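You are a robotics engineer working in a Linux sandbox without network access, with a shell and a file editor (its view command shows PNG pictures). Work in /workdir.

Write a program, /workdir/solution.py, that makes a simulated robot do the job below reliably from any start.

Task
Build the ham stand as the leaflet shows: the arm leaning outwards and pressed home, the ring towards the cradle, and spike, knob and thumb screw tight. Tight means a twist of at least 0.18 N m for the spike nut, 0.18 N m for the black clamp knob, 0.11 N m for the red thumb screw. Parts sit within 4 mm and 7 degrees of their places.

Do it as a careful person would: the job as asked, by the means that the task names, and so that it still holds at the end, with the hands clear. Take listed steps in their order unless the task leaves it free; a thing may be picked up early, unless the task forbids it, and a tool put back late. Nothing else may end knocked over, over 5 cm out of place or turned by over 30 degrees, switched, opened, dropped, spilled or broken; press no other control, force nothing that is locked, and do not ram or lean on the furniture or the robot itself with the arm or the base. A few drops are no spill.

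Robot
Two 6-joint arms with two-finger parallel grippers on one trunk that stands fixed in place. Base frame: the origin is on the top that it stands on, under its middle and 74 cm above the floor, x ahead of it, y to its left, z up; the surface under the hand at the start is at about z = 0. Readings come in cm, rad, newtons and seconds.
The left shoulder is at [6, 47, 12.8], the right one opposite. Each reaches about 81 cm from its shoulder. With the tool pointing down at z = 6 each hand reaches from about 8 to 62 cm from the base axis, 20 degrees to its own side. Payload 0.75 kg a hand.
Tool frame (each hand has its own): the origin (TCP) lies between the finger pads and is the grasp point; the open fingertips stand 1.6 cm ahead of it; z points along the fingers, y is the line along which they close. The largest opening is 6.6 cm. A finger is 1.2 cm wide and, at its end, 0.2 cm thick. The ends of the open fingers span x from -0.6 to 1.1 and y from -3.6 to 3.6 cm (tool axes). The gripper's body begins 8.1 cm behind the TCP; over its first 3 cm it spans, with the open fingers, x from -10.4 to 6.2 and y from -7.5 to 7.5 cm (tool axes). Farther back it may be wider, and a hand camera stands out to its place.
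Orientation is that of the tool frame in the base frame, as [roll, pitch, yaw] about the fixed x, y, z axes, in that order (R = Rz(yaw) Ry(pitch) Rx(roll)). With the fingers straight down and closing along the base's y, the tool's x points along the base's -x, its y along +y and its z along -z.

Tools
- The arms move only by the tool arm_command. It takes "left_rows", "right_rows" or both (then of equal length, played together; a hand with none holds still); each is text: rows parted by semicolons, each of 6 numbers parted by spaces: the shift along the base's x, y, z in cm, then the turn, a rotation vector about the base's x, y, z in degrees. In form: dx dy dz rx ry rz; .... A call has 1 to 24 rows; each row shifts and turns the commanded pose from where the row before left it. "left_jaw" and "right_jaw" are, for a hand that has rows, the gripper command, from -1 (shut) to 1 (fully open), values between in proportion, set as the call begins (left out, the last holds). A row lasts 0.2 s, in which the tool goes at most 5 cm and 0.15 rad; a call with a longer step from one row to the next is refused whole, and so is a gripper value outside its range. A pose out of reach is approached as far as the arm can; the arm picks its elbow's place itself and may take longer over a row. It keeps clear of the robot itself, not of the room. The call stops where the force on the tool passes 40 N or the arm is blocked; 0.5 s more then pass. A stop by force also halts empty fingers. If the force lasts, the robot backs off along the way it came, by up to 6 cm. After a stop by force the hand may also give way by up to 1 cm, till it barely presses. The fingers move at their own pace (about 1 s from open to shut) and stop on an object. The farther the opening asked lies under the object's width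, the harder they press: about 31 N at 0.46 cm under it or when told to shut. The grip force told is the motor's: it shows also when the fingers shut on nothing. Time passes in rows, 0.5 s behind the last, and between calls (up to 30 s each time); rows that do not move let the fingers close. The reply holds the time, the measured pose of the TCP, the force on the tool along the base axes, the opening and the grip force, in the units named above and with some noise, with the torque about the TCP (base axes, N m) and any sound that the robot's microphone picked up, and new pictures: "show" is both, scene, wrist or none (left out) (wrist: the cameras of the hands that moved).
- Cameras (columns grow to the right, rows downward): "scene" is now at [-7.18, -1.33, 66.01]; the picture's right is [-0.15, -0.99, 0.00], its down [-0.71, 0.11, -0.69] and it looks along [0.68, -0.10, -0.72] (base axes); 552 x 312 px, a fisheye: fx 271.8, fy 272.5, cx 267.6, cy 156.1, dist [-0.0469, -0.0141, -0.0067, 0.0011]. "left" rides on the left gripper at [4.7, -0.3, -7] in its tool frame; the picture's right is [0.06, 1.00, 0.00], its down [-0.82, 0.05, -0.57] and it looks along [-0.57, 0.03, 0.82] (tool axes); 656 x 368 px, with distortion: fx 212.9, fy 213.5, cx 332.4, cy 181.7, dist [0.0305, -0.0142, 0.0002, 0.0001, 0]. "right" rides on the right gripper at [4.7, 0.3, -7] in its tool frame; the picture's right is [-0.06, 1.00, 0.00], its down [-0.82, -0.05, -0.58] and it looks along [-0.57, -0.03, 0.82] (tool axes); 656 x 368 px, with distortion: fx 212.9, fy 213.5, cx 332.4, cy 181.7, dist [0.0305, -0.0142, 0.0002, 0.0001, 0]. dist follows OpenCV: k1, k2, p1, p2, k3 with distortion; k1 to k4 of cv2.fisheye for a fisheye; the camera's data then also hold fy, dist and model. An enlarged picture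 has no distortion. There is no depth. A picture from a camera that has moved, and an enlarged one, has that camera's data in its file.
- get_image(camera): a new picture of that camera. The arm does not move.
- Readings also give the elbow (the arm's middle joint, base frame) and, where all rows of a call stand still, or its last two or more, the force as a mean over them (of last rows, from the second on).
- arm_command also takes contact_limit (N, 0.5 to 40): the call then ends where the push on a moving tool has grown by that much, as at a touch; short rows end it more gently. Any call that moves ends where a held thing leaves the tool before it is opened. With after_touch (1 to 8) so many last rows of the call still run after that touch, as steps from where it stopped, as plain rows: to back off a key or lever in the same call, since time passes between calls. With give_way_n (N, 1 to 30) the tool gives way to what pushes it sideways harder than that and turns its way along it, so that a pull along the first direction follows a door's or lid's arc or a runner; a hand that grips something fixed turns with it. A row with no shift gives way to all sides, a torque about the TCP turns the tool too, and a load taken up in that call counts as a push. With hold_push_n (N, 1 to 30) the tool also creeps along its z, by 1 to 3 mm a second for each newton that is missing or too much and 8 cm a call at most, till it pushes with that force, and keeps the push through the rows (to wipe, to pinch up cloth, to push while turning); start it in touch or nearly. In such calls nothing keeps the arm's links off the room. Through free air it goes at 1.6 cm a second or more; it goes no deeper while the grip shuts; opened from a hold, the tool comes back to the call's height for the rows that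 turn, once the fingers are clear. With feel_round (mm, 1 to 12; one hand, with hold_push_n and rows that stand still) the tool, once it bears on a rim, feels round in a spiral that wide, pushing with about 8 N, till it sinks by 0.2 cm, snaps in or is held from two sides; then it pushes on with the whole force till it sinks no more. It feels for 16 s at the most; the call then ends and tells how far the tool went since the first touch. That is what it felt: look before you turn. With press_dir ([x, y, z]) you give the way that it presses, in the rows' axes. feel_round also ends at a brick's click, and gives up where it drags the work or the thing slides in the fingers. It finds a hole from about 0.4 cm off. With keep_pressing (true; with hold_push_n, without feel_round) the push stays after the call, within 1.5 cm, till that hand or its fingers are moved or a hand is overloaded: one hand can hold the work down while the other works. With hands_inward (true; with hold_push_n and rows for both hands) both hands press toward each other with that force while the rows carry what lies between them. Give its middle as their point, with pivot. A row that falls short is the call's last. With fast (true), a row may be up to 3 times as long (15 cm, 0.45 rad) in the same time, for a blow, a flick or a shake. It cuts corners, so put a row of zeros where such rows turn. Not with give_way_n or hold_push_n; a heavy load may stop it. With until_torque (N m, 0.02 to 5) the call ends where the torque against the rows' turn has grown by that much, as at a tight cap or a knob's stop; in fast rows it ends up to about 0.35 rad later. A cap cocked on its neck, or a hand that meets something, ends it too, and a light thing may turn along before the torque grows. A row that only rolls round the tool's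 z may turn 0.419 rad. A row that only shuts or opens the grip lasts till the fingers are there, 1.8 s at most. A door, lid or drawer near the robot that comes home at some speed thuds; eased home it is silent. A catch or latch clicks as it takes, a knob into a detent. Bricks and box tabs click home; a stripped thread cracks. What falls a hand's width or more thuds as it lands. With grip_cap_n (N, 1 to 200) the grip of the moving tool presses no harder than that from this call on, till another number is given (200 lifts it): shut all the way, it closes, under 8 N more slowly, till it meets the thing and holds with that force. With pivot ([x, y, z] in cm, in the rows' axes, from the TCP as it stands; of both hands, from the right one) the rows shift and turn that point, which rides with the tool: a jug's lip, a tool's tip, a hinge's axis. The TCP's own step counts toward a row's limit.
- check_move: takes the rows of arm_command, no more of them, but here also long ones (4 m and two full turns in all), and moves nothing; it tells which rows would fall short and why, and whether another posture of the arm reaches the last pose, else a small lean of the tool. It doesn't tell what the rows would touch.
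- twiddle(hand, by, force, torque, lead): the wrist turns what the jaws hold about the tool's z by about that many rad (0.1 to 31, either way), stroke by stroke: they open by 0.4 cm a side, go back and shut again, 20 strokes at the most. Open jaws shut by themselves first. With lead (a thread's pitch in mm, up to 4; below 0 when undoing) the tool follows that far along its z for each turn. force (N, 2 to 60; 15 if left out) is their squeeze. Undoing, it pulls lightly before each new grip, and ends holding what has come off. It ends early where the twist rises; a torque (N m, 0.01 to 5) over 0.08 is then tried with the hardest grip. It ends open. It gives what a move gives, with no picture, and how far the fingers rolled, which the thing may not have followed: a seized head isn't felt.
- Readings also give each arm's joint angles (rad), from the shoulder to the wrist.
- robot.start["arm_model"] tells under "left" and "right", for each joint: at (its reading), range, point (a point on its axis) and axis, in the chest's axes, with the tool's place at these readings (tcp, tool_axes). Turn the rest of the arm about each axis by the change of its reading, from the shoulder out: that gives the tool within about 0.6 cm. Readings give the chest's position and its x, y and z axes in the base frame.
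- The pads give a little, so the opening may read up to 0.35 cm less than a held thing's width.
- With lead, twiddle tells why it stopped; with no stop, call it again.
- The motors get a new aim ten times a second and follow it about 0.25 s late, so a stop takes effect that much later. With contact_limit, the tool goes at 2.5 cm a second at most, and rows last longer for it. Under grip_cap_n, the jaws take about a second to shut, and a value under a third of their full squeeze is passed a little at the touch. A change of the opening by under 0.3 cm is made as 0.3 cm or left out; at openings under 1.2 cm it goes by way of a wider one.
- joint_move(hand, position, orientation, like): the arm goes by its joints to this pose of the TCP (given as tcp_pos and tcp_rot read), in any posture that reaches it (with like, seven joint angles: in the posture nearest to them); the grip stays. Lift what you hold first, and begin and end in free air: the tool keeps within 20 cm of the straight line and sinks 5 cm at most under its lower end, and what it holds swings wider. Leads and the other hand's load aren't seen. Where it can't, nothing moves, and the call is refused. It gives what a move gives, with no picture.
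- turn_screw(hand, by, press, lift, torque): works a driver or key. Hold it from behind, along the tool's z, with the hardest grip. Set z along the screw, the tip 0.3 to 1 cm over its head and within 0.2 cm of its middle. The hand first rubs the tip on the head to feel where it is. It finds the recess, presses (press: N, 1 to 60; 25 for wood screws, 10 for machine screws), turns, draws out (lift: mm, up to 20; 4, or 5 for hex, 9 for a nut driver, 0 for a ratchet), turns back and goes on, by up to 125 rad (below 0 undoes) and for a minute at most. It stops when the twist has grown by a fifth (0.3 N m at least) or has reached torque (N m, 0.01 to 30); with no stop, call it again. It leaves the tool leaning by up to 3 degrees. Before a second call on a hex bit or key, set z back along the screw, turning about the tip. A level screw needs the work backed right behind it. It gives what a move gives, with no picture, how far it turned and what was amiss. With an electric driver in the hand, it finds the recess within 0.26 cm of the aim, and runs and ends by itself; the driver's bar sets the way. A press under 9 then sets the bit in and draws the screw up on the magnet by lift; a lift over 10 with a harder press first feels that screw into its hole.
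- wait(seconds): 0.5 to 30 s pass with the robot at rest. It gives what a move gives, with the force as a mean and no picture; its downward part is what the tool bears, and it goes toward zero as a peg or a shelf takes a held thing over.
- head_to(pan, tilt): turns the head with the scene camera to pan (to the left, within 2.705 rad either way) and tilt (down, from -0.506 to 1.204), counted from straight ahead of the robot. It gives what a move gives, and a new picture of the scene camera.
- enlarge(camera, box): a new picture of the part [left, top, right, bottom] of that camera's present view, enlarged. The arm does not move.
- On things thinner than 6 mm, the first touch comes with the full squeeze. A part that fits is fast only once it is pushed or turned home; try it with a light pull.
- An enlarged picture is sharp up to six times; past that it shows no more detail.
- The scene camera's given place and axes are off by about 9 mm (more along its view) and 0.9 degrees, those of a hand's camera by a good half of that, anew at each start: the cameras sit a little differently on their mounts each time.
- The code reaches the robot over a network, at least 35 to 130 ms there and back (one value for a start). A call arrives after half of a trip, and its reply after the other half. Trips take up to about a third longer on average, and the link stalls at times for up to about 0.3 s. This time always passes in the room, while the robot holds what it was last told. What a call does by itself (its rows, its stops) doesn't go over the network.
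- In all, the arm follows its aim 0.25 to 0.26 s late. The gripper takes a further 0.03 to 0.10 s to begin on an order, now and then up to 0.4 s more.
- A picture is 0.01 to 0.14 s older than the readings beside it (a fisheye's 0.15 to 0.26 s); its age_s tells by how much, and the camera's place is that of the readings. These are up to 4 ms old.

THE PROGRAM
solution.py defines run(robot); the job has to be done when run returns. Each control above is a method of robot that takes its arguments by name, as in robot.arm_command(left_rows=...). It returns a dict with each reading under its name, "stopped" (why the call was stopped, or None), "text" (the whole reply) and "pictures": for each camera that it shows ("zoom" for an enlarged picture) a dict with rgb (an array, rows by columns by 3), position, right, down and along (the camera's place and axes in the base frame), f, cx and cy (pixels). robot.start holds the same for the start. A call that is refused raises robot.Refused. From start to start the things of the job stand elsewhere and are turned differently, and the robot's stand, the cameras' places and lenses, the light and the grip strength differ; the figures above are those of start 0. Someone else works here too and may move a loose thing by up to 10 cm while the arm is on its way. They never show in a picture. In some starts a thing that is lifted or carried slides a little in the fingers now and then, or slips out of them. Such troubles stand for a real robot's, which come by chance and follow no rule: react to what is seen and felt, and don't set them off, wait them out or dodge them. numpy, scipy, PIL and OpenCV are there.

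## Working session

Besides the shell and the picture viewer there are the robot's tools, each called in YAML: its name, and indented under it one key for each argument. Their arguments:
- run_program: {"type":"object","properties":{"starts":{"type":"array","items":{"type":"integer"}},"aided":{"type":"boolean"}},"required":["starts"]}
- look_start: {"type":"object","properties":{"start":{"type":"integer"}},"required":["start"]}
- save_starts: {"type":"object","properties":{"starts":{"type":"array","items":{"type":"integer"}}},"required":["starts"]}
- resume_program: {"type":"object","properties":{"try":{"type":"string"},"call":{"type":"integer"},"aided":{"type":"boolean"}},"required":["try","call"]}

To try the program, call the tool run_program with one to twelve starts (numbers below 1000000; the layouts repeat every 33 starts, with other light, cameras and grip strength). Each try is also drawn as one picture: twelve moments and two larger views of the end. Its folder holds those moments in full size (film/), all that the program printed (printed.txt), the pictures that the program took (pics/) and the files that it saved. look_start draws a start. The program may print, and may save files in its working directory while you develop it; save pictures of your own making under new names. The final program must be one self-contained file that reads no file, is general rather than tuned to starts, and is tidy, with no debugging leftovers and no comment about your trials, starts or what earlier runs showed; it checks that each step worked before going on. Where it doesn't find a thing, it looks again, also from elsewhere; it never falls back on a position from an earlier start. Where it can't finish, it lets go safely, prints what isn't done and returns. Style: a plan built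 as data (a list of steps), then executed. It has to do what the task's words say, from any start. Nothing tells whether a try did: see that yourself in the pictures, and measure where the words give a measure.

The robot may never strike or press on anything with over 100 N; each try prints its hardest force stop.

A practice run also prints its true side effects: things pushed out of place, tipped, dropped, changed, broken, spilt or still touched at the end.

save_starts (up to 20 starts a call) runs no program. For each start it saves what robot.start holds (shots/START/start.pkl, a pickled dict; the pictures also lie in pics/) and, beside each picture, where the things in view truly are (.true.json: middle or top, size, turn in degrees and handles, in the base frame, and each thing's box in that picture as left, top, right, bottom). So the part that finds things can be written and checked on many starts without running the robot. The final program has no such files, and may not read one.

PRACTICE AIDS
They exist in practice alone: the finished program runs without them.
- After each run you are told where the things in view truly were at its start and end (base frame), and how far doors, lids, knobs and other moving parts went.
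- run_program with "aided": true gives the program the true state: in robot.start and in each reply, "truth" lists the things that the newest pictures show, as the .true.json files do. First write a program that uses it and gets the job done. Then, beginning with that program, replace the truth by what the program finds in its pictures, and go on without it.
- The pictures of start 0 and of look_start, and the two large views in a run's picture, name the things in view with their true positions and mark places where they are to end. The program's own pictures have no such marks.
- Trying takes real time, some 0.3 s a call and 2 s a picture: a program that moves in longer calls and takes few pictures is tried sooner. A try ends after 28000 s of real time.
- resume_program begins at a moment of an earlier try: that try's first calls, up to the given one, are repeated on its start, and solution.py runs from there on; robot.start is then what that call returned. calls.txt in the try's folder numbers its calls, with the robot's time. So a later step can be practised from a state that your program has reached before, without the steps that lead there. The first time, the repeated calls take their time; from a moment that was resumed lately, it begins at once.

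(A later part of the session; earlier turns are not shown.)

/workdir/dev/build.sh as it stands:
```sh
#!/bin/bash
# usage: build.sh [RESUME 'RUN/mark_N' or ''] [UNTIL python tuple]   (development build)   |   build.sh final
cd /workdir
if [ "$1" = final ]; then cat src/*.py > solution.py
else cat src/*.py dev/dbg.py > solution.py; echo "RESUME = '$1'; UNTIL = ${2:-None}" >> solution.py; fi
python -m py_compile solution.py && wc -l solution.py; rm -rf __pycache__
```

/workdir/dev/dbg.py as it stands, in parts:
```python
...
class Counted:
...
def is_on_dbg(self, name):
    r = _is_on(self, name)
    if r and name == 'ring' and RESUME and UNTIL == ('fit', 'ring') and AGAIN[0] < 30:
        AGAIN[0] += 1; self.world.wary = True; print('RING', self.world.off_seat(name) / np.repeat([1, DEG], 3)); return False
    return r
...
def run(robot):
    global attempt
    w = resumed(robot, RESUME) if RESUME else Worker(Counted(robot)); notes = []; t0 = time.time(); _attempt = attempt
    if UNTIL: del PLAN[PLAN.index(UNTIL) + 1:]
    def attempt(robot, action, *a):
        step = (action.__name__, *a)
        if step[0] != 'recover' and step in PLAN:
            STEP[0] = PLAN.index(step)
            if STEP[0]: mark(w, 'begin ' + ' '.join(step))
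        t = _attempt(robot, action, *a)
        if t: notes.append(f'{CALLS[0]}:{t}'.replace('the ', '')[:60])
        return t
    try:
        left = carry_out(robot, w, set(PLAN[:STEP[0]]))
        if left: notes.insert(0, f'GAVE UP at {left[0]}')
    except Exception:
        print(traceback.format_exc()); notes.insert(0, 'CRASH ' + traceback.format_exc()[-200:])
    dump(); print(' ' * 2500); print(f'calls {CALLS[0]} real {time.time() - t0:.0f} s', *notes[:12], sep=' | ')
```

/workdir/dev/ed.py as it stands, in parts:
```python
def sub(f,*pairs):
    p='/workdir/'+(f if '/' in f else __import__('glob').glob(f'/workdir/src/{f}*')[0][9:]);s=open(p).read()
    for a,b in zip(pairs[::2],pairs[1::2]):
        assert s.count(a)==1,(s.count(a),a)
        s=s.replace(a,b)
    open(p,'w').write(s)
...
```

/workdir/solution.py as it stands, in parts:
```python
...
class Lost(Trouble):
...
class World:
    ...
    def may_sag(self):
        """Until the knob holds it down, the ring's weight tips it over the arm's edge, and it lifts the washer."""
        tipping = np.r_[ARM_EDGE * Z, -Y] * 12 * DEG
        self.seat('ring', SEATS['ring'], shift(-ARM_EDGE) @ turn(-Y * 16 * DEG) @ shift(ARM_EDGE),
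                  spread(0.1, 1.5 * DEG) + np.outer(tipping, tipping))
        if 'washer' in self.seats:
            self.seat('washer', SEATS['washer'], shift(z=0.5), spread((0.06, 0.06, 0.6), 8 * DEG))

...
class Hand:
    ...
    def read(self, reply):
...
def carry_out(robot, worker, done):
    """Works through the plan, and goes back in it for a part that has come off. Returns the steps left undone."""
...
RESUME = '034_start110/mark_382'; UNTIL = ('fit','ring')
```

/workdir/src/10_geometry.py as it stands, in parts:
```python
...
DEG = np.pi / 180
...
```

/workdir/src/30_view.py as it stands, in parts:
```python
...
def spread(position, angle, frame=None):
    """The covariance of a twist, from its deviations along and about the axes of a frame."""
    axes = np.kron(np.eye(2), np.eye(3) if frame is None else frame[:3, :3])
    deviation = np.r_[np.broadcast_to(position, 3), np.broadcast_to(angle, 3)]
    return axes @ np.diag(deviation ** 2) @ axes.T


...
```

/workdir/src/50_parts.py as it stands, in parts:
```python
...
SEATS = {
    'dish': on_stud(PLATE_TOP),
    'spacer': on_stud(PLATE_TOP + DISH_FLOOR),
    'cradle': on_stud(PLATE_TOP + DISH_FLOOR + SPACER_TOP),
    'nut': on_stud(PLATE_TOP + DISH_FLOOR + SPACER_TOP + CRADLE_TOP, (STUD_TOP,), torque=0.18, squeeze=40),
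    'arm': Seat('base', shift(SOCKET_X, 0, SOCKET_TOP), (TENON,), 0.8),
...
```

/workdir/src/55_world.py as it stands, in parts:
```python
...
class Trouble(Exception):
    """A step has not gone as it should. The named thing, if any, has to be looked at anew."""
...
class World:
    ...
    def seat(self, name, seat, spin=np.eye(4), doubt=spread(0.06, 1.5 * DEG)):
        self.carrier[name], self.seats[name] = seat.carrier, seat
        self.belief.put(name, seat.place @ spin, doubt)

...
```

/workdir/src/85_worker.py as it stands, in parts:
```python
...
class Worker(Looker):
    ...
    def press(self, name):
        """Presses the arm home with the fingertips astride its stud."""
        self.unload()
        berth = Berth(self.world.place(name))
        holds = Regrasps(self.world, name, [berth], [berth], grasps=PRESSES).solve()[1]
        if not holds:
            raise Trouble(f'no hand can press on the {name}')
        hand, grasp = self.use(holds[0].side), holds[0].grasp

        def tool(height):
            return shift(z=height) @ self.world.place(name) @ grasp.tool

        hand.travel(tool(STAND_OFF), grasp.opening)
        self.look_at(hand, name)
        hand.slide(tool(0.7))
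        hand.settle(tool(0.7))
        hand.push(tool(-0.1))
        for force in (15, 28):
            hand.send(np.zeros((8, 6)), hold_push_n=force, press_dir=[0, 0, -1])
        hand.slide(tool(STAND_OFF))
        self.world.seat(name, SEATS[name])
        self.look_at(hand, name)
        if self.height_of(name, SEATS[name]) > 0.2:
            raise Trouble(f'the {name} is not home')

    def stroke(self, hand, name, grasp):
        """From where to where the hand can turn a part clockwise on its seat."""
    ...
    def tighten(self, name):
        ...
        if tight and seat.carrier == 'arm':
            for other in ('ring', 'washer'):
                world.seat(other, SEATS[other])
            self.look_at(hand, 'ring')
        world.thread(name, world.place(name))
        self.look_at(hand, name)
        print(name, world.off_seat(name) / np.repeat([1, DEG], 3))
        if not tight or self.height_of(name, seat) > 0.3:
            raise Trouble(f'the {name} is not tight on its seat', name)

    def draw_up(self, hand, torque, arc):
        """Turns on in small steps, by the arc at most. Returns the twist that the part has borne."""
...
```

```bash
cd /workdir && cat src/50_parts.py src/55_world.py
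```

```text
# ---------------------------------------------------------------- the kit

@dataclass
class Grasp:
    tool: np.ndarray    # in the part's frame
    width: float
    cost: float
    square: bool        # the tool's z lies on the part's axis

    @property
    def opening(self):
        return min(WIDEST, self.width + 1.5)


def pinches(point, across, width, tilts, bites, cost=0.0, down=-Z):
    """Grasps that close along across on a point, which lies a bite behind the fingertips.

    They come along down, turned about the closing line by each tilt (in degrees)."""
    across, result = unit(np.array(across, float)), []
    for sign, tilt, bite in product((1, -1), tilts, bites):
        along = rot(across * tilt * DEG) @ down
        axes = np.c_[np.cross(sign * across, along), sign * across, along]
        square = bool(along @ Z < -0.999 and np.hypot(*point[:2]) < 0.01)
        tool = pose(point + axes @ [0 if square else -PAD_X, 0, bite - TIP], axes)
        result.append(Grasp(tool, width, cost + 2 * (max(bites) - bite), square))
    return result


@dataclass
class Kind:
    shape: Shape
    boxes: list
    colour: str
    rests: tuple = (Z,)     # the part's directions that may point up when it lies on the table, likeliest first
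    turns: int = 1          # in how many turns about its z it looks the same
    grasps: list = field(default_factory=list)
    leans: tuple = ()       # by how many degrees it may be taken askew, so that it tips up as the fingers shut
    rescues: tuple = ()     # grasps that serve only to right it when it has fallen over
    topples: tuple = ()     # its directions that may then point up as it is let go

    def __post_init__(self):
        self.cloud = self.shape.cloud(max(0.7, self.shape.radius / 14))
        self.grasps = [grasp for grasp in self.grasps if distances(self.boxes, apply(grasp.tool, PALM_CLOUD)).min() > 1.5]
        self.hull = self.shape.cloud(max(1.0, self.shape.radius / 4))
        self.round = self.turns > 4
        self.spins = spins(Z, np.arange(self.turns) * 2 * np.pi / self.turns)

    def rest(self, up, position=(0, 0), yaw=0.0):
        """Its pose on the table, with its middle over the position."""
        axes = rot(Z * yaw) @ (rot(X * np.pi) if up @ Z < -0.999 else swing(up, Z))
        middle = axes @ self.shape.centre
        return pose(np.r_[position - middle[:2], -(self.shape.points @ axes[2]).min()], axes)

    def settled(self, place):
        """Its pose on the table that is nearest to the given one."""
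        place, up = min(product(place @ self.spins, self.rests), key=lambda pair: -(pair[0][2, :3] @ pair[1]).round(6))
        level = swing(place[:3, :3] @ up, Z) @ place[:3, :3] @ self.rest(up)[:3, :3].T
        return self.rest(up, apply(place, self.shape.centre)[:2], heading(level[:, 0]))

    def yaws(self, up, step):
        """The turns on the table that differ from each other."""
        return np.arange(0, 2 * np.pi / (self.turns if abs(up[2]) > 0.9 else 1) - 1e-6, step)


def rolled(axis, *degrees):
    """The directions that point up when a part has rolled this far about one of its axes."""
    return tuple(rot(-axis * angle * DEG) @ Z for angle in degrees)


def stud(neck, bottom, shoulder, top):
    return (loft([oblong(neck, neck, bottom), oblong(neck, neck, shoulder - 0.12),
                  oblong(neck - 0.17, neck - 0.17, shoulder)])
            + lathe([(0.395, shoulder), (0.395, top - 0.29), (0.235, top)], 20))


def bored(radius, height, bore, chamfer):
    return lathe([(radius, 0), (radius, height), (bore + chamfer, height), (bore, height - chamfer), (bore, 0)],
                 closed=True)


def plate(length, width, thickness, hole, x=0.0):
    return loft([oblong(length, width, 0, x), oblong(length, width, thickness, x),
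                 oblong(hole, hole, thickness), oblong(hole, hole, 0)], closed=True)


def arm_side(y, inset):
    """The wooden arm's bowed outline at this y, drawn in by the rounding of its edges."""
    share = np.linspace(0, 1, 11)
    bow, z = 4 * share * (1 - share), inset + share * (ARM_TOP - 2 * inset)
    back, front = -2.1 + 2.78 * share - 0.137 * bow, 2.08 + 2.2 * share - 0.905 * bow
    return np.r_[np.c_[back + inset, np.full(11, y), z], np.c_[front - inset, np.full(11, y), z][::-1]]


def rounded_block(length, width, bottom, top, radius):
    angles = np.linspace(0, np.pi / 2, 4)
    corners = [(corner, rot(Z * (angle + index * np.pi / 2)) @ X)
               for index, corner in enumerate(oblong(length - 2 * radius, width - 2 * radius, 0)) for angle in angles]
    levels = ([(angle, bottom + radius * (1 - np.cos(angle))) for angle in angles]
              + [(angle, top - radius * (1 - np.cos(angle))) for angle in angles[::-1]])
    return loft([[corner + radius * np.sin(angle + 0.01) * outwards + z * Z for corner, outwards in corners]
                 for angle, z in levels])


STUD_X, SOCKET_X, PLATE_TOP, SHANK_TOP, STUD_TOP, SOCKET_TOP = -11.0, 13.5, 2.3, 5.46, 6.55, 4.55
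ARM_X, ARM_EDGE, ARM_TOP, NECK_TOP, ARM_STUD_TOP, TENON = 2.48, 1.8, 12.2, 12.82, 14.88, 2.25
LEAD = 0.125 / (2 * np.pi)      # how far a thread advances for each rad
BOSS_X, BOSS_TOP, SCREW_SHAFT, HOLDER_TOP = -5.5, 8.58, 1.87, 2.4
DISH_RADIUS, DISH_TOP, DISH_FLOOR, SPACER_TOP, CRADLE_TOP, RING_TOP, WASHER_TOP = 5.45, 1.9, 0.4, 2.0, 0.8, 0.78, 0.87
WING = shift(0, 2.818, 0.783) @ turn(X * 0.841) @ shift(y=2.33)
WINGS = (WING, turn(Z * np.pi) @ WING)
BAND = shift(BOSS_X, 0, 4.1) @ turn(Y * np.pi / 2)
AROUND, SIDEWAYS, COARSE, NEAR_TOP = range(-180, 180, 5), range(-140, 141, 5), range(-140, 141, 10), range(-35, 36, 5)
BOARD = shift(-9.6) @ turn(Y * 30 * DEG)
FITTINGS = stud(1.0, PLATE_TOP, SHANK_TOP, STUD_TOP).moved(shift(STUD_X)) + loft(
    [oblong(4.26, 3.66, PLATE_TOP), oblong(4.26, 3.66, SOCKET_TOP), oblong(3.48, 2.88, SOCKET_TOP),
     oblong(3.08, 2.48, SOCKET_TOP - 0.5), oblong(3.08, 2.48, PLATE_TOP)], closed=True).moved(shift(SOCKET_X))

KINDS = {
    'leaflet': Kind(
        block(0.3, 42, 0.2, 30.5).moved(BOARD), [box(3, 44, 0, 31.5, 0.2, BOARD), box(8, 43, 0, 20, 6)], 'pale'),
    'base': Kind(
        block(38, 15, 0.5, PLATE_TOP) + block(1, 1, 0, 0.5) + FITTINGS,
        [box(38, 15, 0, PLATE_TOP), drum(0.6, 0, STUD_TOP, STUD_X), box(4.3, 3.7, 0, SOCKET_TOP, SOCKET_X)], 'grey',
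        grasps=[grasp for x, z, across, width in ((STUD_X, 4.6, X, 1.0), (STUD_X, 4.6, Y, 1.0), (SOCKET_X, 4.1, X, 4.26),
                                                  (SOCKET_X, 4.1, Y, 3.66))
                for grasp in pinches((x, 0, z), across, width, range(-45, 46, 5), (1.0,))]),
    'holder': Kind(
        block(12, 7, 0, HOLDER_TOP) + loop(oblong(3.11, 2.51, HOLDER_TOP, -2.5)) + loop(oblong(0.92, 0.92, HOLDER_TOP, 4.2)),
        [box(12, 7, 0, HOLDER_TOP)], 'grey'),
    'dish': Kind(
        lathe([(DISH_RADIUS, 0), (DISH_RADIUS, DISH_TOP), (5.14, DISH_TOP), (5.14, 0.8), (5.04, 0.6), (4.84, 0.47),
               (4.54, DISH_FLOOR), (0.775, DISH_FLOOR), (0.775, 0)], 48, True),
        [drum(DISH_RADIUS, 0, DISH_FLOOR)]
        + [box(0.45, 2.8, 0, DISH_TOP, 5.22, turn(Z * angle * DEG)) for angle in range(0, 360, 30)], 'grey', (Z, -Z), 24,
        pinches((5.3, 0, 1.5), X, 0.3, NEAR_TOP, (0.7, 0.45))),
    'spacer': Kind(
        bored(2.1, SPACER_TOP, 0.785, 0.09), [drum(2.1, 0, SPACER_TOP)], 'black', (Z, Y), 24,
        pinches((0, 0, 1.2), X, 4.2, SIDEWAYS, (0.8, 0.5))),
    'cradle': Kind(
        sum((block(5, 4.66, -0.41, 0).moved(wing) for wing in WINGS), plate(5, 5.63, CRADLE_TOP, 1.074)),
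        [box(5, 5.7, 0, CRADLE_TOP)] + [box(5, 4.7, -0.41, 0, frame=wing) for wing in WINGS], 'grey', (Z, X, -Z), 2,
        pinches((0, 0, 0.5), X, 5.0, NEAR_TOP, (0.35, 0.15)),
        rescues=(*pinches((0, 0, 0.4), X, 5.0, range(125, 181, 5), (0.8,)),
                 *pinches((2.0, 0, 0.4), Z, CRADLE_TOP, NEAR_TOP, (0.7,), down=-X)),
        topples=rolled(Y, 45) + rolled(X, 90)),
    'nut': Kind(
        lathe([(0.54, 0), (1.3, 0), (1.3, 1.5), (0.91, 1.5), (0.12, 4.04), (0.001, 4.04), (0.001, 1), (0.41, 1),
               (0.41, 0.13)], 24, True),
        [drum(1.3, 0, 1.5), drum(0.6, 0, 4.0)], 'grey', (Y, Z, *rolled(X, 115)), 24,
        pinches((0, 0, 0.9), X, 2.5, SIDEWAYS, (0.65, 0.4))),
    'arm': Kind(
        loft([oblong(2.6, 2.0, -TENON), oblong(3.0, 2.4, 0.2 - TENON), oblong(3.0, 2.4, 0)])
        + loft([arm_side(y, inset) for y, inset in ((-1.7, 0.25), (-1.61, 0.09), (-1.45, 0), (1.45, 0), (1.61, 0.09),
                                                    (1.7, 0.25))])
        + stud(1.19, ARM_TOP, NECK_TOP, ARM_STUD_TOP).moved(shift(ARM_X)),
        [box(3, 2.4, -TENON, 0), box(4.3, 3.4, 0, 4, 0.05), box(3.6, 3.4, 4, 8.2, 0.6), box(4.5, 3.4, 8.2, ARM_TOP, 2.05),
         drum(0.6, ARM_TOP, ARM_STUD_TOP, ARM_X)], 'gold', (Y, -Y) + rolled(Y, -101, 80), 1,
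        [grasp for x, z, slope, width, tilts, bites, cost in (
            (0.87, 6.8, 0.225, 3.0, SIDEWAYS, (1.2, 0.7), 0), (0.31, 3.7, 0.136, 3.35, COARSE, (0.9,), 4),
            (1.79, 10.2, 0.315, 3.12, COARSE, (0.9,), 4), (0, -1.05, 0, 3.0, COARSE, (0.7,), 12))
         for grasp in pinches((x, 0, z), X - slope * Z, width, tilts, bites, cost, unit(-Z - slope * X))]
        + pinches((2.2, 0, 11.0), Y, 3.4, NEAR_TOP, (1.0,)) + pinches((0.87, 0, 6.8), Y, 3.4, COARSE, (0.9,), 2),
        (-20, -10, 10, 20)),
    'ring': Kind(
        plate(8.7, 3.21, RING_TOP, 1.265, -2.55)
        + lathe([(3.5, -0.905), (3.5, 0.905), (3.1, 0.905), (3.1, -0.905)], closed=True).moved(BAND)
        + lathe([(0.945, 7.4), (0.945, BOSS_TOP), (0.595, BOSS_TOP), (0.447, BOSS_TOP - 0.15), (0.447, 7.4)], 24,
                True).moved(shift(BOSS_X)),
        [box(8.7, 3.2, 0, RING_TOP, -2.55), drum(3.5, -0.91, 0.91, frame=BAND), drum(0.95, 7, BOSS_TOP, BOSS_X)],
        'grey', rolled(X, 0, 59, -59, 129, -129) + rolled(Y, -93, 126), 1,
        pinches((BOSS_X, 0, 7.8), X, 1.85, NEAR_TOP, (1.2,), 6.0)
        + [grasp for grasp in pinches((-1.7, 0, 0.4), Y, 3.2, range(-30, 1, 5), (0.3,)) if grasp.tool[0, 0] > 0],
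        leans=(-15, 15),
        rescues=(*(grasp for way in rolled(X, *range(-90, 91, 15)) if way @ Z < 0.9
                   for grasp in pinches(BAND[:3, 3] + 3.3 * way, X, 1.81, (0,), (0.9,), down=-way)),
                 *pinches((1.2, 0, 0.4), Z, RING_TOP, NEAR_TOP, (0.7,), down=-X),
                 *pinches((-5.8, 0, 0.2), Y, 3.2, range(-130, -84, 5), (0.6,))),
        topples=rolled(X, 0, 59, -59) + rolled(Y, -35, 55)),
    'washer': Kind(
        bored(1.35, WASHER_TOP, 0.465, 0.085), [drum(1.35, 0, WASHER_TOP)], 'gold', (Z, Y), 24,
        pinches((0, 0, 0.5), X, 2.7, SIDEWAYS, (0.35, 0.15))),
    'knob': Kind(
        lathe([(1.31, 0), (1.56, 0.82), (1.7, 1.3), (1.7, 2.18), (1.58, 2.41), (1.13, 2.77)]),
        [drum(1.7, 0, 2.75)], 'black', (Z, Y, -Z, *rolled(X, 73)), 24,
        pinches((0, 0, 1.75), X, 3.4, AROUND, (0.8, 0.4))),
    'screw': Kind(
        rounded_block(3.4, 1.0, 2.45, 4.03, 0.29) + lathe([(0.845, SCREW_SHAFT), (0.845, 2.45)], 24)
        + lathe([(0.25, 0), (0.387, 0.2), (0.387, SCREW_SHAFT)], 16),
        [box(3.4, 1.0, 2.45, 4.0), drum(0.85, SCREW_SHAFT, 2.6), drum(0.4, 0, 2)], 'red', rolled(X, 103, 180), 2,
        pinches((0, 0, 3.3), X, 3.4, AROUND, (0.55, 0.3, 0.1))
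        + pinches((0, 0, 0.9), X, 0.78, range(-20, 21, 10), (0.6,), 6, -Y)
        + pinches((0, 0, 2.02), Z, 4.04, range(-10, 11, 10), (0.2, 0.1), 14, -Y)),
}


@dataclass
class Seat:
    """Where a part goes on its carrier. It meets the carrier at the first of its gates, and narrows at the others."""
    carrier: str
    place: np.ndarray
    gates: tuple
    slack: float = 0.3      # how far over its place it may be let go
    torque: float = 0.0     # for a thread: the twist that makes it tight
    squeeze: float = 0.0    # and a grip that slips before it can strip


def on_stud(z, gates=(STUD_TOP, SHANK_TOP), **more):
    return Seat('base', shift(STUD_X, 0, z), tuple(gate - z for gate in gates), **more)


def on_arm(z, gates=(ARM_STUD_TOP,), **more):
    return Seat('arm', shift(ARM_X, 0, z), tuple(gate - z for gate in gates), **more)


SEATS = {
    'dish': on_stud(PLATE_TOP),
    'spacer': on_stud(PLATE_TOP + DISH_FLOOR),
    'cradle': on_stud(PLATE_TOP + DISH_FLOOR + SPACER_TOP),
    'nut': on_stud(PLATE_TOP + DISH_FLOOR + SPACER_TOP + CRADLE_TOP, (STUD_TOP,), torque=0.18, squeeze=40),
    'arm': Seat('base', shift(SOCKET_X, 0, SOCKET_TOP), (TENON,), 0.8),
    'ring': on_arm(ARM_TOP, (ARM_STUD_TOP, NECK_TOP)),
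    'washer': on_arm(ARM_TOP + RING_TOP, slack=1.6),
    'knob': on_arm(ARM_TOP + RING_TOP + WASHER_TOP, torque=0.18, squeeze=18),
    'screw': Seat('ring', shift(BOSS_X, 0, BOSS_TOP - SCREW_SHAFT), (SCREW_SHAFT,), torque=0.11, squeeze=11),
}
LODGINGS = {        # where a part can be stood to be taken anew
    'screw': [Seat('holder', shift(4.2, 0, HOLDER_TOP - SCREW_SHAFT) @ turn(Z * yaw * DEG), (SCREW_SHAFT,), 1.0)
              for yaw in range(0, 180, 15)],
    'arm': [Seat('holder', shift(-2.5, 0, HOLDER_TOP) @ turn(Z * yaw), (TENON,), 0.8) for yaw in (0, np.pi)],
}
INLETS = {          # where a threaded part stays by itself before it is screwed in
    'screw': [Seat('ring', shift(BOSS_X, 0, BOSS_TOP - 1.05) @ turn(Z * yaw * DEG), (1.05,), 0.4)
              for yaw in range(0, 180, 15)],
}
PRESSES = pinches((1.75, 0, ARM_TOP), Y, 0.3, range(-40, 41, 5), (0,))      # the fingertips astride the arm's stud


# ---------------------------------------------------------------- the world

class Trouble(Exception):
    """A step has not gone as it should. The named thing, if any, has to be looked at anew."""

    def __init__(self, text, name=None):
        super().__init__(text)
        self.name = name


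class Lost(Trouble):
    def __init__(self, name):
        super().__init__(f'the {name} is not where it should be', name)


class Bump(Trouble):
    def __init__(self, side, reason):
        super().__init__(f'the {side} hand was stopped: {reason}')


def rod(a, b, radius):
    return drum(radius, -radius / 2, np.linalg.norm(b - a) + radius / 2, frame=pose(a, swing(Z, b - a)))


ROBOT_BOXES = ([drum(5.5, 0, 6.5), drum(4, 0, 11), rod(10 * Z, np.array([-9, 0, 62]), 2.8)]
               + [drum(radius, 0, top, frame=pose(shoulder(side) * [1, 1, 0]))
                  for side in SIDES for radius, top in ((10.3, 3.5), (7.5, 16))])
ROBOT_SHAPES = ([lathe([(5.5, 0), (5.5, 6), (3.6, 11)], 12),
                 lathe([(2.8, 0), (2.8, 22)], 8).moved(pose(10 * Z, swing(Z, Z - 0.5 * X)))]
                + [(lathe([(10.5, 0), (10.5, 3.5), (7.5, 8), (7.5, 16)], 12) + block(14, 11, 0, 9, -10))
                   .moved(pose(shoulder(side) * [1, 1, 0])) for side in SIDES])
TABLE = box(400, 400, -10, 0)
PLAY = spread(0.07, 0.2 * DEG)


class World:
    """Where the hands and the things are believed to be, and how much room there is between them."""

    def __init__(self):
        self.belief = Belief()
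        self.joints, self.openings = {}, {}
        self.carrier = {}           # for each thing: the hand or thing that it rides on, or None for the table
        self.seats = {}             # for each thing that sits on another: the seat
        self.last_seen = {}         # for each thing that has strayed since it was last taken: where it was
        self.table, self.walls = None, []
        self.wary = False           # the step in hand has gone wrong before, so other ways are to be tried
        self.random = np.random.default_rng(0)
        self.belief.put('scene', np.eye(4), spread((0.9, 0.9, 1.5), 0.9 * DEG))
        for side in SIDES:
            self.belief.put(side + ' foot', np.eye(4), spread(0.5, 0.5 * DEG))
            self.belief.put(side + ' play', np.eye(4), PLAY)
            self.belief.put(side + ' lens', np.eye(4), spread(0.7, 0.6 * DEG))
            for index, (axis, error) in enumerate(zip(JOINT_AXES, (0.8, 0.5, 0.5, 2.0, 2.0, 2.0))):
                self.belief.put(f'{side} {index}', np.eye(4), spread(0.04, (0.1 + error * axis) * DEG))

    def chain(self, name):
        if name is None:
            return []
        if name in SIDES:
            return arm_chain(name, self.joints[name])
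        return self.chain(self.carrier[name]) + [name]

    def place(self, name):
        return self.belief.locate(self.chain(name))

    def held_by(self, side):
        return next((name for name, carrier in self.carrier.items() if carrier == side), None)

    def lay(self, name, place, sideways, yaw, tilt=0.3 * DEG):
        """Notes that a thing lies on the table."""
        self.carrier[name] = None
        self.belief.put(name, place, spread((sideways, sideways, 0.03 + tilt), (tilt, tilt, yaw), inv(place)))

    def stand_at(self, table):
        """Notes the table's top. Walls run along its far edge and a little way off its right one."""
        frame, half, _ = self.table = table
        self.walls = [box(10, 400, -10, 200, half[0] + 5, frame), box(10, 400, -10, 200, half[1] + 21, frame @ turn(-Z * np.pi / 2))]

    def inland(self, points):
        """How far points are from the table's edge."""
        frame, half, _ = self.table
        return (half[:2] - np.abs(apply(inv(frame), points)[:, :2])).min(axis=1)

    def middle(self, name):
        return apply(self.place(name), KINDS[name].shape.centre)

    def forget(self, name):
        """Drops a thing that is not where it was believed to be, and all that rides on it."""
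        if name in self.carrier:
            for rider in [rider for rider, carrier in self.carrier.items() if carrier == name]:
                self.forget(rider)
            self.last_seen[name] = self.middle(name)
            del self.carrier[name]
            self.seats.pop(name, None)

    def root(self, name):
        """The thing on the table, or the hand, that a thing rides on in the end."""
        return name if name in SIDES or self.carrier[name] is None else self.root(self.carrier[name])

    def take(self, name, side, planned):
        """Notes that a hand has shut on a thing, which centres and squares it between the fingers."""
        twist = gap(inv(self.place(side)) @ self.place(name) @ inv(planned), np.eye(4)) * [1, 0, 1, 0, 1, 0]
        self.seats.pop(name, None)
        self.last_seen.pop(name, None)
        self.carrier[name] = side
        self.belief.put(name, nudge(np.eye(4), twist) @ planned, 0.0)
        self.belief.loosen(name, self.slip(name, (0.15, 0.08, 0.15), (3, 4, 3)))

    def slip(self, name, shifts=(0.1, 0.02, 0.1), degrees=(0.7, 2, 0.7)):
        """The covariance of a held thing's moves between the fingertips."""
        in_hand = self.belief.poses[name]
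        lever = np.block([[np.eye(3), np.cross(np.eye(3), in_hand[:3, 3] - Z).T], [np.zeros((3, 3)), np.eye(3)]])
        lever = np.kron(np.eye(2), in_hand[:3, :3].T) @ lever
        return lever @ spread(shifts, np.array(degrees) * DEG) @ lever.T

    def mishap(self, name):
        """The covariance of what a slip, a knock or a jam may have done to a thing."""
        if self.carrier[name] in SIDES:
            return self.slip(name, (0.5, 0.05, 0.5), (4, 12, 4))
        if name in self.seats and self.seats[name].torque:
            return spread((0.06, 0.06, 0.5), np.array([2, 2, 20]) * DEG)
        if name in self.seats:
            return spread((0.15, 0.15, 0.8), np.array([3, 3, 2] if name == 'arm' else [6, 6, 12]) * DEG)
        rise, tilt = (0.7, 14) if name in self.last_seen and name in SEATS else (0.03, 1)      # it may lean on something
        yaw = 40 / (1 + KINDS[name].shape.radius / 2)
        return spread((0.8, 0.8, rise), np.array([tilt, tilt, yaw]) * DEG, inv(self.place(name)))

    def seat(self, name, seat, spin=np.eye(4), doubt=spread(0.06, 1.5 * DEG)):
        self.carrier[name], self.seats[name] = seat.carrier, seat
        self.belief.put(name, seat.place @ spin, doubt)

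    def thread(self, name, place):
        """Notes that a part stands on its thread, about as high and as far turned as in this pose."""
        place = inv(self.seat_place(SEATS[name])) @ place
        self.seat(name, SEATS[name], shift(z=place[2, 3]) @ turn(Z * heading(place[:3, 0])),
                  spread((0.03, 0.03, 0.1), np.array([1.5, 1.5, 4]) * DEG))

    def seat_place(self, seat):
        return self.place(seat.carrier) @ seat.place

    def off_seat(self, name):
        """The twist by which a part is off its seat, in the seat's frame."""
        return gap(inv(self.seats[name].place) @ self.belief.poses[name], np.eye(4))

    def may_sag(self):
        """Until the knob holds it down, the ring's weight tips it over the arm's edge, and it lifts the washer."""
        tipping = np.r_[ARM_EDGE * Z, -Y] * 12 * DEG
        self.seat('ring', SEATS['ring'], shift(-ARM_EDGE) @ turn(-Y * 16 * DEG) @ shift(ARM_EDGE),
                  spread(0.1, 1.5 * DEG) + np.outer(tipping, tipping))
        if 'washer' in self.seats:
            self.seat('washer', SEATS['washer'], shift(z=0.5), spread((0.06, 0.06, 0.6), 8 * DEG))

    def arm_boxes(self, side):
        links = frames(side, self.joints[side])
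        tool, points = links[5], [link[:3, 3] for link in links]
        return [rod(points[1], points[2], 5.0), rod(points[2], points[3], 3.5), rod(points[3], apply(tool, -11 * Z), 4.5),
                box(16.8, 15, -15, -8, -2, tool), box(4.8, self.openings[side] + 7, -8, TIP, frame=tool)]

    def boxes(self, name):
        if name not in self.carrier:
            return []
        place = self.place(name)
        return [(place @ frame, half, radius) for frame, half, radius in KINDS[name].boxes]

    def obstacles(self, side=None, ignore=()):
        """All that the arm of this side has to keep clear of; without a side, all but the arms."""
        things = [name for name, carrier in self.carrier.items() if name not in ignore and (not side or carrier != side)]
        return (ROBOT_BOXES + self.walls + [part for name in things for part in self.boxes(name)]
                + [part for other in SIDES if side not in (None, other) for part in self.arm_boxes(other)])

    def shapes(self, without):
        """All that can hide a thing from a camera."""
        result = [KINDS[name].shape.moved(self.place(name)) for name in self.carrier if name != without]
        for side in SIDES:
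            tool, points = self.place(side), [link[:3, 3] for link in frames(side, self.joints[side])]
            result += [shape.moved(tool @ shift(y=sign * self.openings[side] / 2)) for sign, shape in FINGERS.items()]
            result.append(PALM.moved(tool @ shift(z=-1)))
            for a, b in zip([points[0] * [1, 1, 0]] + points[1:3], points[1:4]):
                result.append(lathe([(4, 0), (4, np.linalg.norm(b - a))], 6).moved(pose(a, swing(Z, b - a))))
        return result


class Space:
    """The free room of one arm, with a given opening and load, among obstacles that stand still."""

    def __init__(self, side, boxes, opening, load=np.zeros((0, 3))):
        self.side, self.boxes = side, boxes
        self.points = np.r_[hand_cloud(opening), load]
        self.margins = np.r_[np.full(len(PALM_CLOUD), 0.5), np.full(len(self.points) - len(PALM_CLOUD), 0.1)]
        self.margins[len(self.points) - len(load):] = -0.1

    def room(self, joints):
        """How far the arm is from coming too near anything (3 cm at most)."""
        links = frames(self.side, joints)
        upper, elbow, wrist = (links[index][:3, 3] for index in (1, 2, 3))
        bones = np.r_[np.linspace(upper, elbow, 11)[6:], np.linspace(elbow, wrist, 11)]
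        points = apply(links[5], self.points)
        middle = apply(links[5], -8 * Z)
        gaps = distances(self.boxes, np.r_[[middle], bones])
        near = gaps[:, 0] <= max(np.linalg.norm(points - middle, axis=1).max() + 3.5, gaps[:, 0].min())
        hand = distances([part for part, chosen in zip(self.boxes, near) if chosen], points)
        return min(3.0, gaps[:, 1:].min() - 5.0, (hand - self.margins).min())

    def passable(self, corners, margin):
        """Whether the arm keeps the margin along straight joint moves; near its ends less will do."""
        path = subdivide(self.side, corners, 1.5, 0.1)
        moves = np.r_[0, np.cumsum(np.abs(np.diff(path, axis=0)) @ [40, 40, 40, 20, 20, 8])]
        wanted = np.minimum(margin, np.minimum(min(self.room(path[0]), margin) + 0.1 * moves,
                                               min(self.room(path[-1]), margin) + 0.1 * (moves[-1] - moves))) - 0.15
        order = np.argsort(np.arange(len(path)) % 5, kind='stable')
        return all(self.room(path[index]) >= wanted[index] for index in order)

    def ascent(self, joints, height, drift=np.zeros(3)):
        """Corners that lift the hand's lowest point to this height, drawn in as far as the reach demands."""
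        tool = frames(self.side, joints)[5]
        rise = max(0.0, height - apply(tool, self.points)[:, 2].min())
        inwards = unit((shoulder(self.side) - apply(tool, -WRIST * Z)) * [1, 1, 0])
        shares = np.linspace(0, 1, int(rise / 5.8) + 2)[1:]
        for pull in (0, 2, 4, 7, 11, 16, 22, -4, -8):
            corners = joints_for(self.side, np.array([pose(share * rise * (Z + drift) + share ** 2 * pull * inwards) @ tool
                                                      for share in shares]))
            if (leeway(corners).min() > min(0.0, leeway(joints)) - 0.01
                    and np.abs(np.diff(corners, axis=0, prepend=[joints])).max() < 1.5):
                return list(corners)
        return [joints]

    def ways(self, start, goal):
        """Corners to try between start and goal: none, then ever higher ones, then detours chosen by chance."""
        heights, random = (4, 7, 10, 14, 19, 25, 31), np.random.default_rng(0)
        yield []
        for height in heights:
            yield self.ascent(start, height) + self.ascent(goal, height)[::-1]
        while True:
            height = random.choice(heights[2:])
            up, down = (self.ascent(end, height, random.normal(0, 0.3, 3) * [1, 1, 0]) for end in (start, goal))
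            between = (up[-1] + down[-1]) / 2 + random.normal(0, [0.25, 0.35, 0.35, 0.2, 0.2, 0.5])
            yield up + [np.clip(between, LOWEST, HIGHEST)] * random.integers(2) + down[::-1]

    def route(self, start, goal, margin, high):
        """The corners of a free way from start to goal, as low as it can be unless it is to be high."""
        for share, count in ((1.0, 60), (0.5, 160), (0.1, 160)):
            for way in islice(self.ways(start, goal), 3 * (high and share == 1), count):
                if self.passable([start, *way, goal], share * margin):
                    return [*way, goal]
        raise Trouble(f'the {self.side} hand has no free way')


def subdivide(side, corners, step, angle):
    """Joints along straight joint moves, so close that the tool goes a step or turns an angle at most."""
    path = [corners[0]]
    for start, end in zip(corners, corners[1:]):
        tools = frames(side, np.linspace(start, end, 13))[5]
        shifts = np.linalg.norm(np.diff(tools[:, :3, 3], axis=0), axis=1)
        turns = np.linalg.norm(np.diff(tools[:, :3, :3], axis=0), axis=(1, 2)) / np.sqrt(2)
        count = int(12 * max(shifts.max() / step, turns.max() / angle) + 0.999)
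        path.extend(np.linspace(start, end, count + 1)[1:])
```

```bash
cd /workdir && sed -n 600,612p runs/034_start118/calls.txt | cut -c1-150; cat dev/ed.py
```

```text
600 887.0 s arm_command
601 887.9 s joint_move
602 889.2 s arm_command
603 890.0 s arm_command
604 891.0 s arm_command
605 892.1 s arm_command
606 892.2 s enlarge
607 895.2 s arm_command
608 899.0 s arm_command
609 900.1 s arm_command
610 900.2 s enlarge
611 901.2 s enlarge
612 902.0 s enlarge
def sub(f,*pairs):
    p='/workdir/'+(f if '/' in f else __import__('glob').glob(f'/workdir/src/{f}*')[0][9:]);s=open(p).read()
    for a,b in zip(pairs[::2],pairs[1::2]):
        assert s.count(a)==1,(s.count(a),a)
        s=s.replace(a,b)
    open(p,'w').write(s)
def between(f,a,b,new):
    """replaces from marker a up to (not including) marker b"""
    p='/workdir/'+(f if '/' in f else __import__('glob').glob(f'/workdir/src/{f}*')[0][9:]);s=open(p).read()
    assert s.count(a)==1,(s.count(a),a);i=s.index(a);j=s.index(b,i+1) if b else len(s)
    open(p,'w').write(s[:i]+new+s[j:])
```

```bash
cd /workdir && python - <<'E'
exec(open('dev/ed.py').read())
sub('dev/dbg.py', """    try:
        left = carry_out(""", """    try:
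        if RESUME and LOST:
            for h in w.hands.values(): h.read(robot.start); h.aim = h.goal = h.joints
            w.world.may_sag(); attempt(robot, w.recover, Lost(LOST), 1)
        left = carry_out(""", "and UNTIL == ('fit', 'ring') and", "and not LOST and UNTIL == ('fit', 'ring') and")
sub('dev/build.sh', """UNTIL = ${2:-None}\"""", """UNTIL = ${2:-None}; LOST = '$3'\"""")
E
dev/build.sh 034_start118/mark_592 None ring; tail -1 solution.py
```

```text
2614 solution.py
RESUME = '034_start118/mark_592'; UNTIL = None; LOST = 'ring'
```

resume_program:
  try: "034_start118"
  call: 606

```text
start 118: the program ran to its end; ended at 1664 s after 466 calls; force stops 0; side effects: none; picture: runs/036_start118/film.png
truly, at the start (base frame, cm): slate stand base middle [35.5, 3.2, 3.3], turned 79.0 degrees; steel drip dish middle [53.9, 38.9, 1.0], turned 129.0 degrees; black spacer middle [20.4, 43.6, 1.0], turned -8.0 degrees; steel ham cradle middle [12.3, 17.5, 2.1], turned -169.0 degrees; hoof ring middle [8.4, -23.4, 4.3], turned -167.0 degrees; thick brass washer middle [28.1, -46.2, 0.5], turned -2.0 degrees; spike nut middle [23.0, 27.2, 1.3], turned 59.0 degrees; wooden stand arm middle [39.6, -37.0, 1.7], turned -88.0 degrees; black clamp knob middle [21.6, -21.4, 1.4], turned -46.0 degrees; red thumb screw middle [15.6, -6.7, 0.9], turned 13.0 degrees; small parts holder middle [39.5, -25.0, 1.2], turned 180.0 degrees; leaflet middle [60.2, 7.4, 13.3], turned -83.0 degrees
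truly, at the end (base frame, cm): slate stand base middle [34.2, 7.6, 3.3], turned 84.0 degrees; steel drip dish middle [33.1, -3.2, 3.3], turned 104.0 degrees; black spacer middle [33.1, -3.4, 3.7], turned 179.0 degrees; steel ham cradle middle [33.0, -3.3, 6.8], turned -96.0 degrees; hoof ring middle [35.7, 21.0, 21.1], turned 83.0 degrees; thick brass washer middle [36.0, 23.6, 18.1], turned -33.0 degrees; spike nut middle [33.1, -3.3, 7.5], turned 154.0 degrees; wooden stand arm middle [35.8, 22.2, 10.9], turned 84.0 degrees; black clamp knob middle [36.0, 23.5, 19.9], turned -5.0 degrees; red thumb screw middle [35.3, 18.1, 25.6], turned 146.0 degrees; small parts holder middle [39.5, -25.0, 1.2], turned 180.0 degrees
                                                                                                                                                                                                                                                                                                                                                                                                                                                                                                                                                                                                                                                                                                                                                                                                                                                                                                                                                                                                                                                                                                                                                                                                                                                                                                                                                                                                                                                                                                                                                                                                                                                                                                                                 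                                                                                                                                                                                                                                                                                                                                                                                                                                                                                                                                                                                                                                                                                                                                                                                                                                           
calls 1058 real 1032 s
```

```bash
cd /workdir && head -50 runs/036_start118/printed.txt | cut -c1-150; grep -E "twists|inspect" runs/036_start118/printed.txt | cut -c1-200
```

```text
   #106 left ring WARY sup 0.31 surp 5.7 d [-3.58 -4.26  2.33] [17.7 -4.4 -1.5]
   #106 left ring WARY sup 0.31 surp 3.0 d [ 1.83 -1.45  1.05] [ 7.6 10.  16.4]
   #106 left ring WARY sup 0.47 surp 2.8 d [-1.9   0.93  0.74] [ 1.2 17.9 23.8]
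   #106 left ring WARY sup 0.50 surp 1.9 d [-0.09 -0.48  0.5 ] [-16.5  -2.8  -3.7]
   #106 left ring WARY sup 0.72 surp 2.7 d [-0.2  -0.36  0.85] [-18.4  -9.2 -24. ]
   #106 left ring sup 0.31 surp 2.0 d [ 1.62  0.01 -0.13] [14.4 -1.5 -2.4]
   #106 left ring WARY sup 0.72 surp 2.7 d [-0.2  -0.36  0.85] [-18.4  -9.2 -24. ]
   #107 left base sup 0.63 surp 2.6 d [ 0.29  0.42 -0.26] [0.5 0.7 0.7]
   #107 left base WARY sup 0.74 surp 3.1 d [0.25 0.36 0.08] [-3.   2.5  0.7]
   #108 left arm sup 0.24 surp 1.5 d [ 0.05  0.02 -0.1 ] [-0.3 -0.2 -0.1]
   #108 left arm WARY sup 0.57 surp 1.9 d [-0.15 -0.09  0.53] [ 3.3 -1.6  0.2]
   #109 left ring sup 0.77 surp 2.8 d [-0.19 -0.5  -0.07] [-0.8  0.6 -0.5]
== mark 600: begin fit ring
ring plan l(a 40, 32 t30) l(a 35, 18 t 9) 0s
   #110 left ring sup 0.84 surp 0.7 d [-0.02  0.01  0.08] [-0.2  0.1 -0. ]
   #111 left ring sup 0.87 surp 1.6 d [-0.01  0.05 -0.04] [-0.   0.1 -0.1]
   #112 left ring sup 0.81 surp 0.4 d [0.04 0.   0.02] [ 0.  -0.  -0.1]
== mark 614: pick ring
ring plan l(a 35, 18 t 9) 0s
   #113 left ring sup 0.79 surp 0.8 d [-0.03  0.02 -0.05] [-0.1  0.  -0.1]
   #113 left arm sup 0.72 surp 2.3 d [-0.01 -0.15  0.13] [-0.6 -0.3  0.5]
   #113 left dish sup 0.72 surp 1.0 d [0.   0.13 0.  ] [ 0.3 -0.1  0.1]
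   ring through gate 2.68 [-0.12  0.08  2.17] axis [ 0.2 -0.2] yaw 0.1 F [7.7, -10.3, 4.9] op 1.84
   ring through gate 0.62 [ 0.05 -0.04  0.02] axis [-0.1  0. ] yaw 0.1 F [9.4, -10.8, 4.2] op 1.84
   ring down [ 0.05 -0.05  0.01] axis [0.  0.2] yaw 0.2 F [7.4, -10.6, 5.7] op 1.84
   #114 left ring sup 0.81 surp 1.4 d [0.04 0.11 0.15] [ 2.5 -0.4 -1.2]
== mark 634: let_go ring
== mark 634: begin fit washer
washer plan r(28,-46 t 0) r(18,  2 t 0) l(18,  2 t 0) l(a 36, 24 t 0) 6s
   #115 right washer sup 0.83 surp 1.0 d [ 0.05 -0.09 -0.12] [ 0.5 -0.3  0.6]
   #116 right washer sup 0.83 surp 1.3 d [ 0.03 -0.04 -0.07] [0.6 0.5 0.4]
   #117 right washer sup 0.68 surp 0.6 d [ 0.07  0.03 -0.03] [0.5 0.1 1. ]
== mark 647: pick washer
washer plan r(18,  2 t 1) l(18,  2 t 0) l(a 36, 24 t 0) 5s
   #118 right washer sup 0.66 surp 1.0 d [-0.01 -0.   -0.08] [-1.9 -0.   0.7]
   #119 right washer sup 0.85 surp 0.6 d [ 0.04 -0.   -0.04] [ 0.6 -0.3 -0.4]
== mark 656: let_go washer
washer plan l(18,  2 t 0) l(a 36, 24 t 0) 4s
   #120 left washer sup 0.77 surp 1.0 d [ 0.06 -0.1  -0.08] [-0.4 -0.9 -0.1]
   #121 left washer sup 0.72 surp 1.1 d [-0.01 -0.02  0.01] [ 0.4  0.4 -0.5]
   #122 left washer sup 0.64 surp 0.5 d [ 0.02 -0.   -0.05] [ 0.8 -0.7  0.7]
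== mark 673: pick washer
washer plan l(a 36, 24 t 1) 0s
   #123 left washer sup 0.78 surp 0.9 d [-0.01  0.02  0.  ] [ 2.  -0.1  0.8]
   #123 left base sup 0.77 surp 0.8 d [-0.03  0.08  0.04] [ 0.4 -0.  -0. ]
   #123 left arm sup 0.76 surp 0.8 d [ 0.03 -0.02 -0.03] [ 0.1 -0.1 -0.2]
   #123 left ring sup 0.92 surp 0.6 d [0.04 0.01 0.03] [ 0.  -0.1  0. ]
   washer through gate 1.90 [ 0.05 -0.03  1.32] axis [-0.1  0. ] yaw -60.0 F [1.9, -1.5, 3.8] op 2.57
   washer down [ 0.03 -0.02 -0.05] axis [-0.   0.2] yaw -59.9 F [4.1, -5.8, 10.7] op 2.57
   #124 left ring sup 0.81 surp 1.7 d [0.06 0.14 0.27] [ 6.1 -1.  -0.2]
   twists [0.2  0.28 0.26 0.28 0.28 0.3  0.3  0.33 0.35]
   twists [0.22 0.21 0.21 0.23 0.2  0.23 0.21 0.25 0.23]
== mark 1047: begin inspect
inspect dish [   0.07   -0.05    0.02   -0.23   -0.03 -104.58]
inspect spacer [ -0.12  -0.01   0.02  -0.15   0.33 105.  ]
inspect cradle [ 0.04  0.03  0.04 -0.4   0.13  0.39]
inspect nut [ -0.     0.01  -0.01  -0.4   -0.25 -32.99]
inspect arm [-0.    0.18  0.32 -0.41 -0.56  0.07]
inspect ring [ 0.04 -0.05 -0.03 -0.04 -0.06 -0.66]
inspect washer [0. 0. 0. 0. 0. 0.]
inspect knob [  0.01   0.02  -0.02   0.24   0.62 -54.17]
inspect screw [ 0.   -0.    0.03 -0.19  0.09 63.25]
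```

```bash
cd /workdir && python - <<'E'
exec(open('dev/ed.py').read())
sub('55', """        self.last_seen = {} """, """        self.fast = set()           # the parts that are pressed home or clamped
        self.last_seen = {} """,
"""        if name in self.seats and self.seats[name].torque:
            return spread((0.06""", """        if name in self.seats and name in self.fast:
            return spread(0.05, np.array([0.7, 0.7, 2]) * DEG)
        if name in self.seats and self.seats[name].torque:
            return spread((0.06""",
"""        self.carrier[name], self.seats[name] = seat.carrier, seat
""", """        self.carrier[name], self.seats[name] = seat.carrier, seat
        self.fast.discard(name)
""",
"""    def seat_place(self, seat):""", """    def make_fast(self):
        \"\"\"Notes that nothing that has been built so far can move any more.\"\"\"
        self.fast = {name for name, seat in self.seats.items() if seat is SEATS[name]}

    def seat_place(self, seat):""")
sub('85', """            raise Trouble(f'the {name} is not home')
""", """            raise Trouble(f'the {name} is not home')
        self.world.make_fast()
""", """            raise Trouble(f'the {name} is not tight on its seat', name)
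""", """            raise Trouble(f'the {name} is not tight on its seat', name)
        world.make_fast()
""")
E
dev/build.sh; mkdir -p backups/037 && cp -r src dev/dbg.py backups/037/; python -c "
print([(132+k,(132+k)%33) for k in (2,3,5,8,9,10,11,13,17,18,19,22,23,24,25,28,29,30,32)])"
```

```text
2624 solution.py
[(134, 2), (135, 3), (137, 5), (140, 8), (141, 9), (142, 10), (143, 11), (145, 13), (149, 17), (150, 18), (151, 19), (154, 22), (155, 23), (156, 24), (157, 25), (160, 28), (161, 29), (162, 30), (164, 32)]
```

run_program:
  starts: [135]

```text
start 135: the program ran to its end; ended at 1476 s after 879 calls; force stops 0; side effects: none; picture: runs/037_start135/film.png
truly, at the start (base frame, cm): slate stand base middle [43.6, -4.3, 3.3], turned 96.0 degrees; steel drip dish middle [46.5, 28.2, 1.0], turned 56.0 degrees; black spacer middle [19.2, 38.1, 1.0], turned 45.0 degrees; steel ham cradle middle [10.9, 13.2, 2.1], turned -113.0 degrees; hoof ring middle [21.1, -23.8, 4.3], turned -133.0 degrees; thick brass washer middle [27.3, -11.5, 0.5], turned 85.0 degrees; spike nut middle [22.4, 18.1, 1.3], turned -10.0 degrees; wooden stand arm middle [46.7, -45.4, 1.7], turned 106.0 degrees; black clamp knob middle [30.6, -4.0, 1.4], turned -171.0 degrees; red thumb screw middle [20.1, -47.2, 0.9], turned -78.0 degrees; small parts holder middle [44.5, -35.0, 1.2], turned 180.0 degrees; leaflet middle [66.5, -1.9, 13.3], turned -92.0 degrees
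truly, at the end (base frame, cm): slate stand base middle [38.2, 18.5, 3.3], turned 99.0 degrees; steel drip dish middle [39.8, 7.7, 3.3], turned 41.0 degrees; black spacer middle [39.8, 7.6, 3.7], turned 19.0 degrees; steel ham cradle middle [39.8, 7.6, 6.8], turned -85.0 degrees; hoof ring middle [36.1, 31.7, 21.1], turned 97.0 degrees; thick brass washer middle [35.8, 34.3, 18.1], turned 27.0 degrees; spike nut middle [39.8, 7.6, 7.5], turned 77.0 degrees; wooden stand arm middle [36.0, 32.9, 10.9], turned 99.0 degrees; black clamp knob middle [35.8, 34.3, 19.9], turned -125.0 degrees; red thumb screw middle [36.5, 28.8, 25.6], turned 55.0 degrees; small parts holder middle [44.5, -35.0, 1.2], turned 180.0 degrees
                                                                                                                                                                                                                                                                                                                                                                                                                                                                                                                                                                                                                                                                                                                                                                                                                                                                                                                                                                                                                                                                                                                                                                                                                                                                                                                                                                                                                                                                                                                                                                                                                                                                                                                                       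                                                                                                                                                                                                                                                                                                                                                                                                                                                                                                                                                                                                                                                                                                                                                                                                 
calls 879 real 1790 s | 127:dish is not where it should be
```

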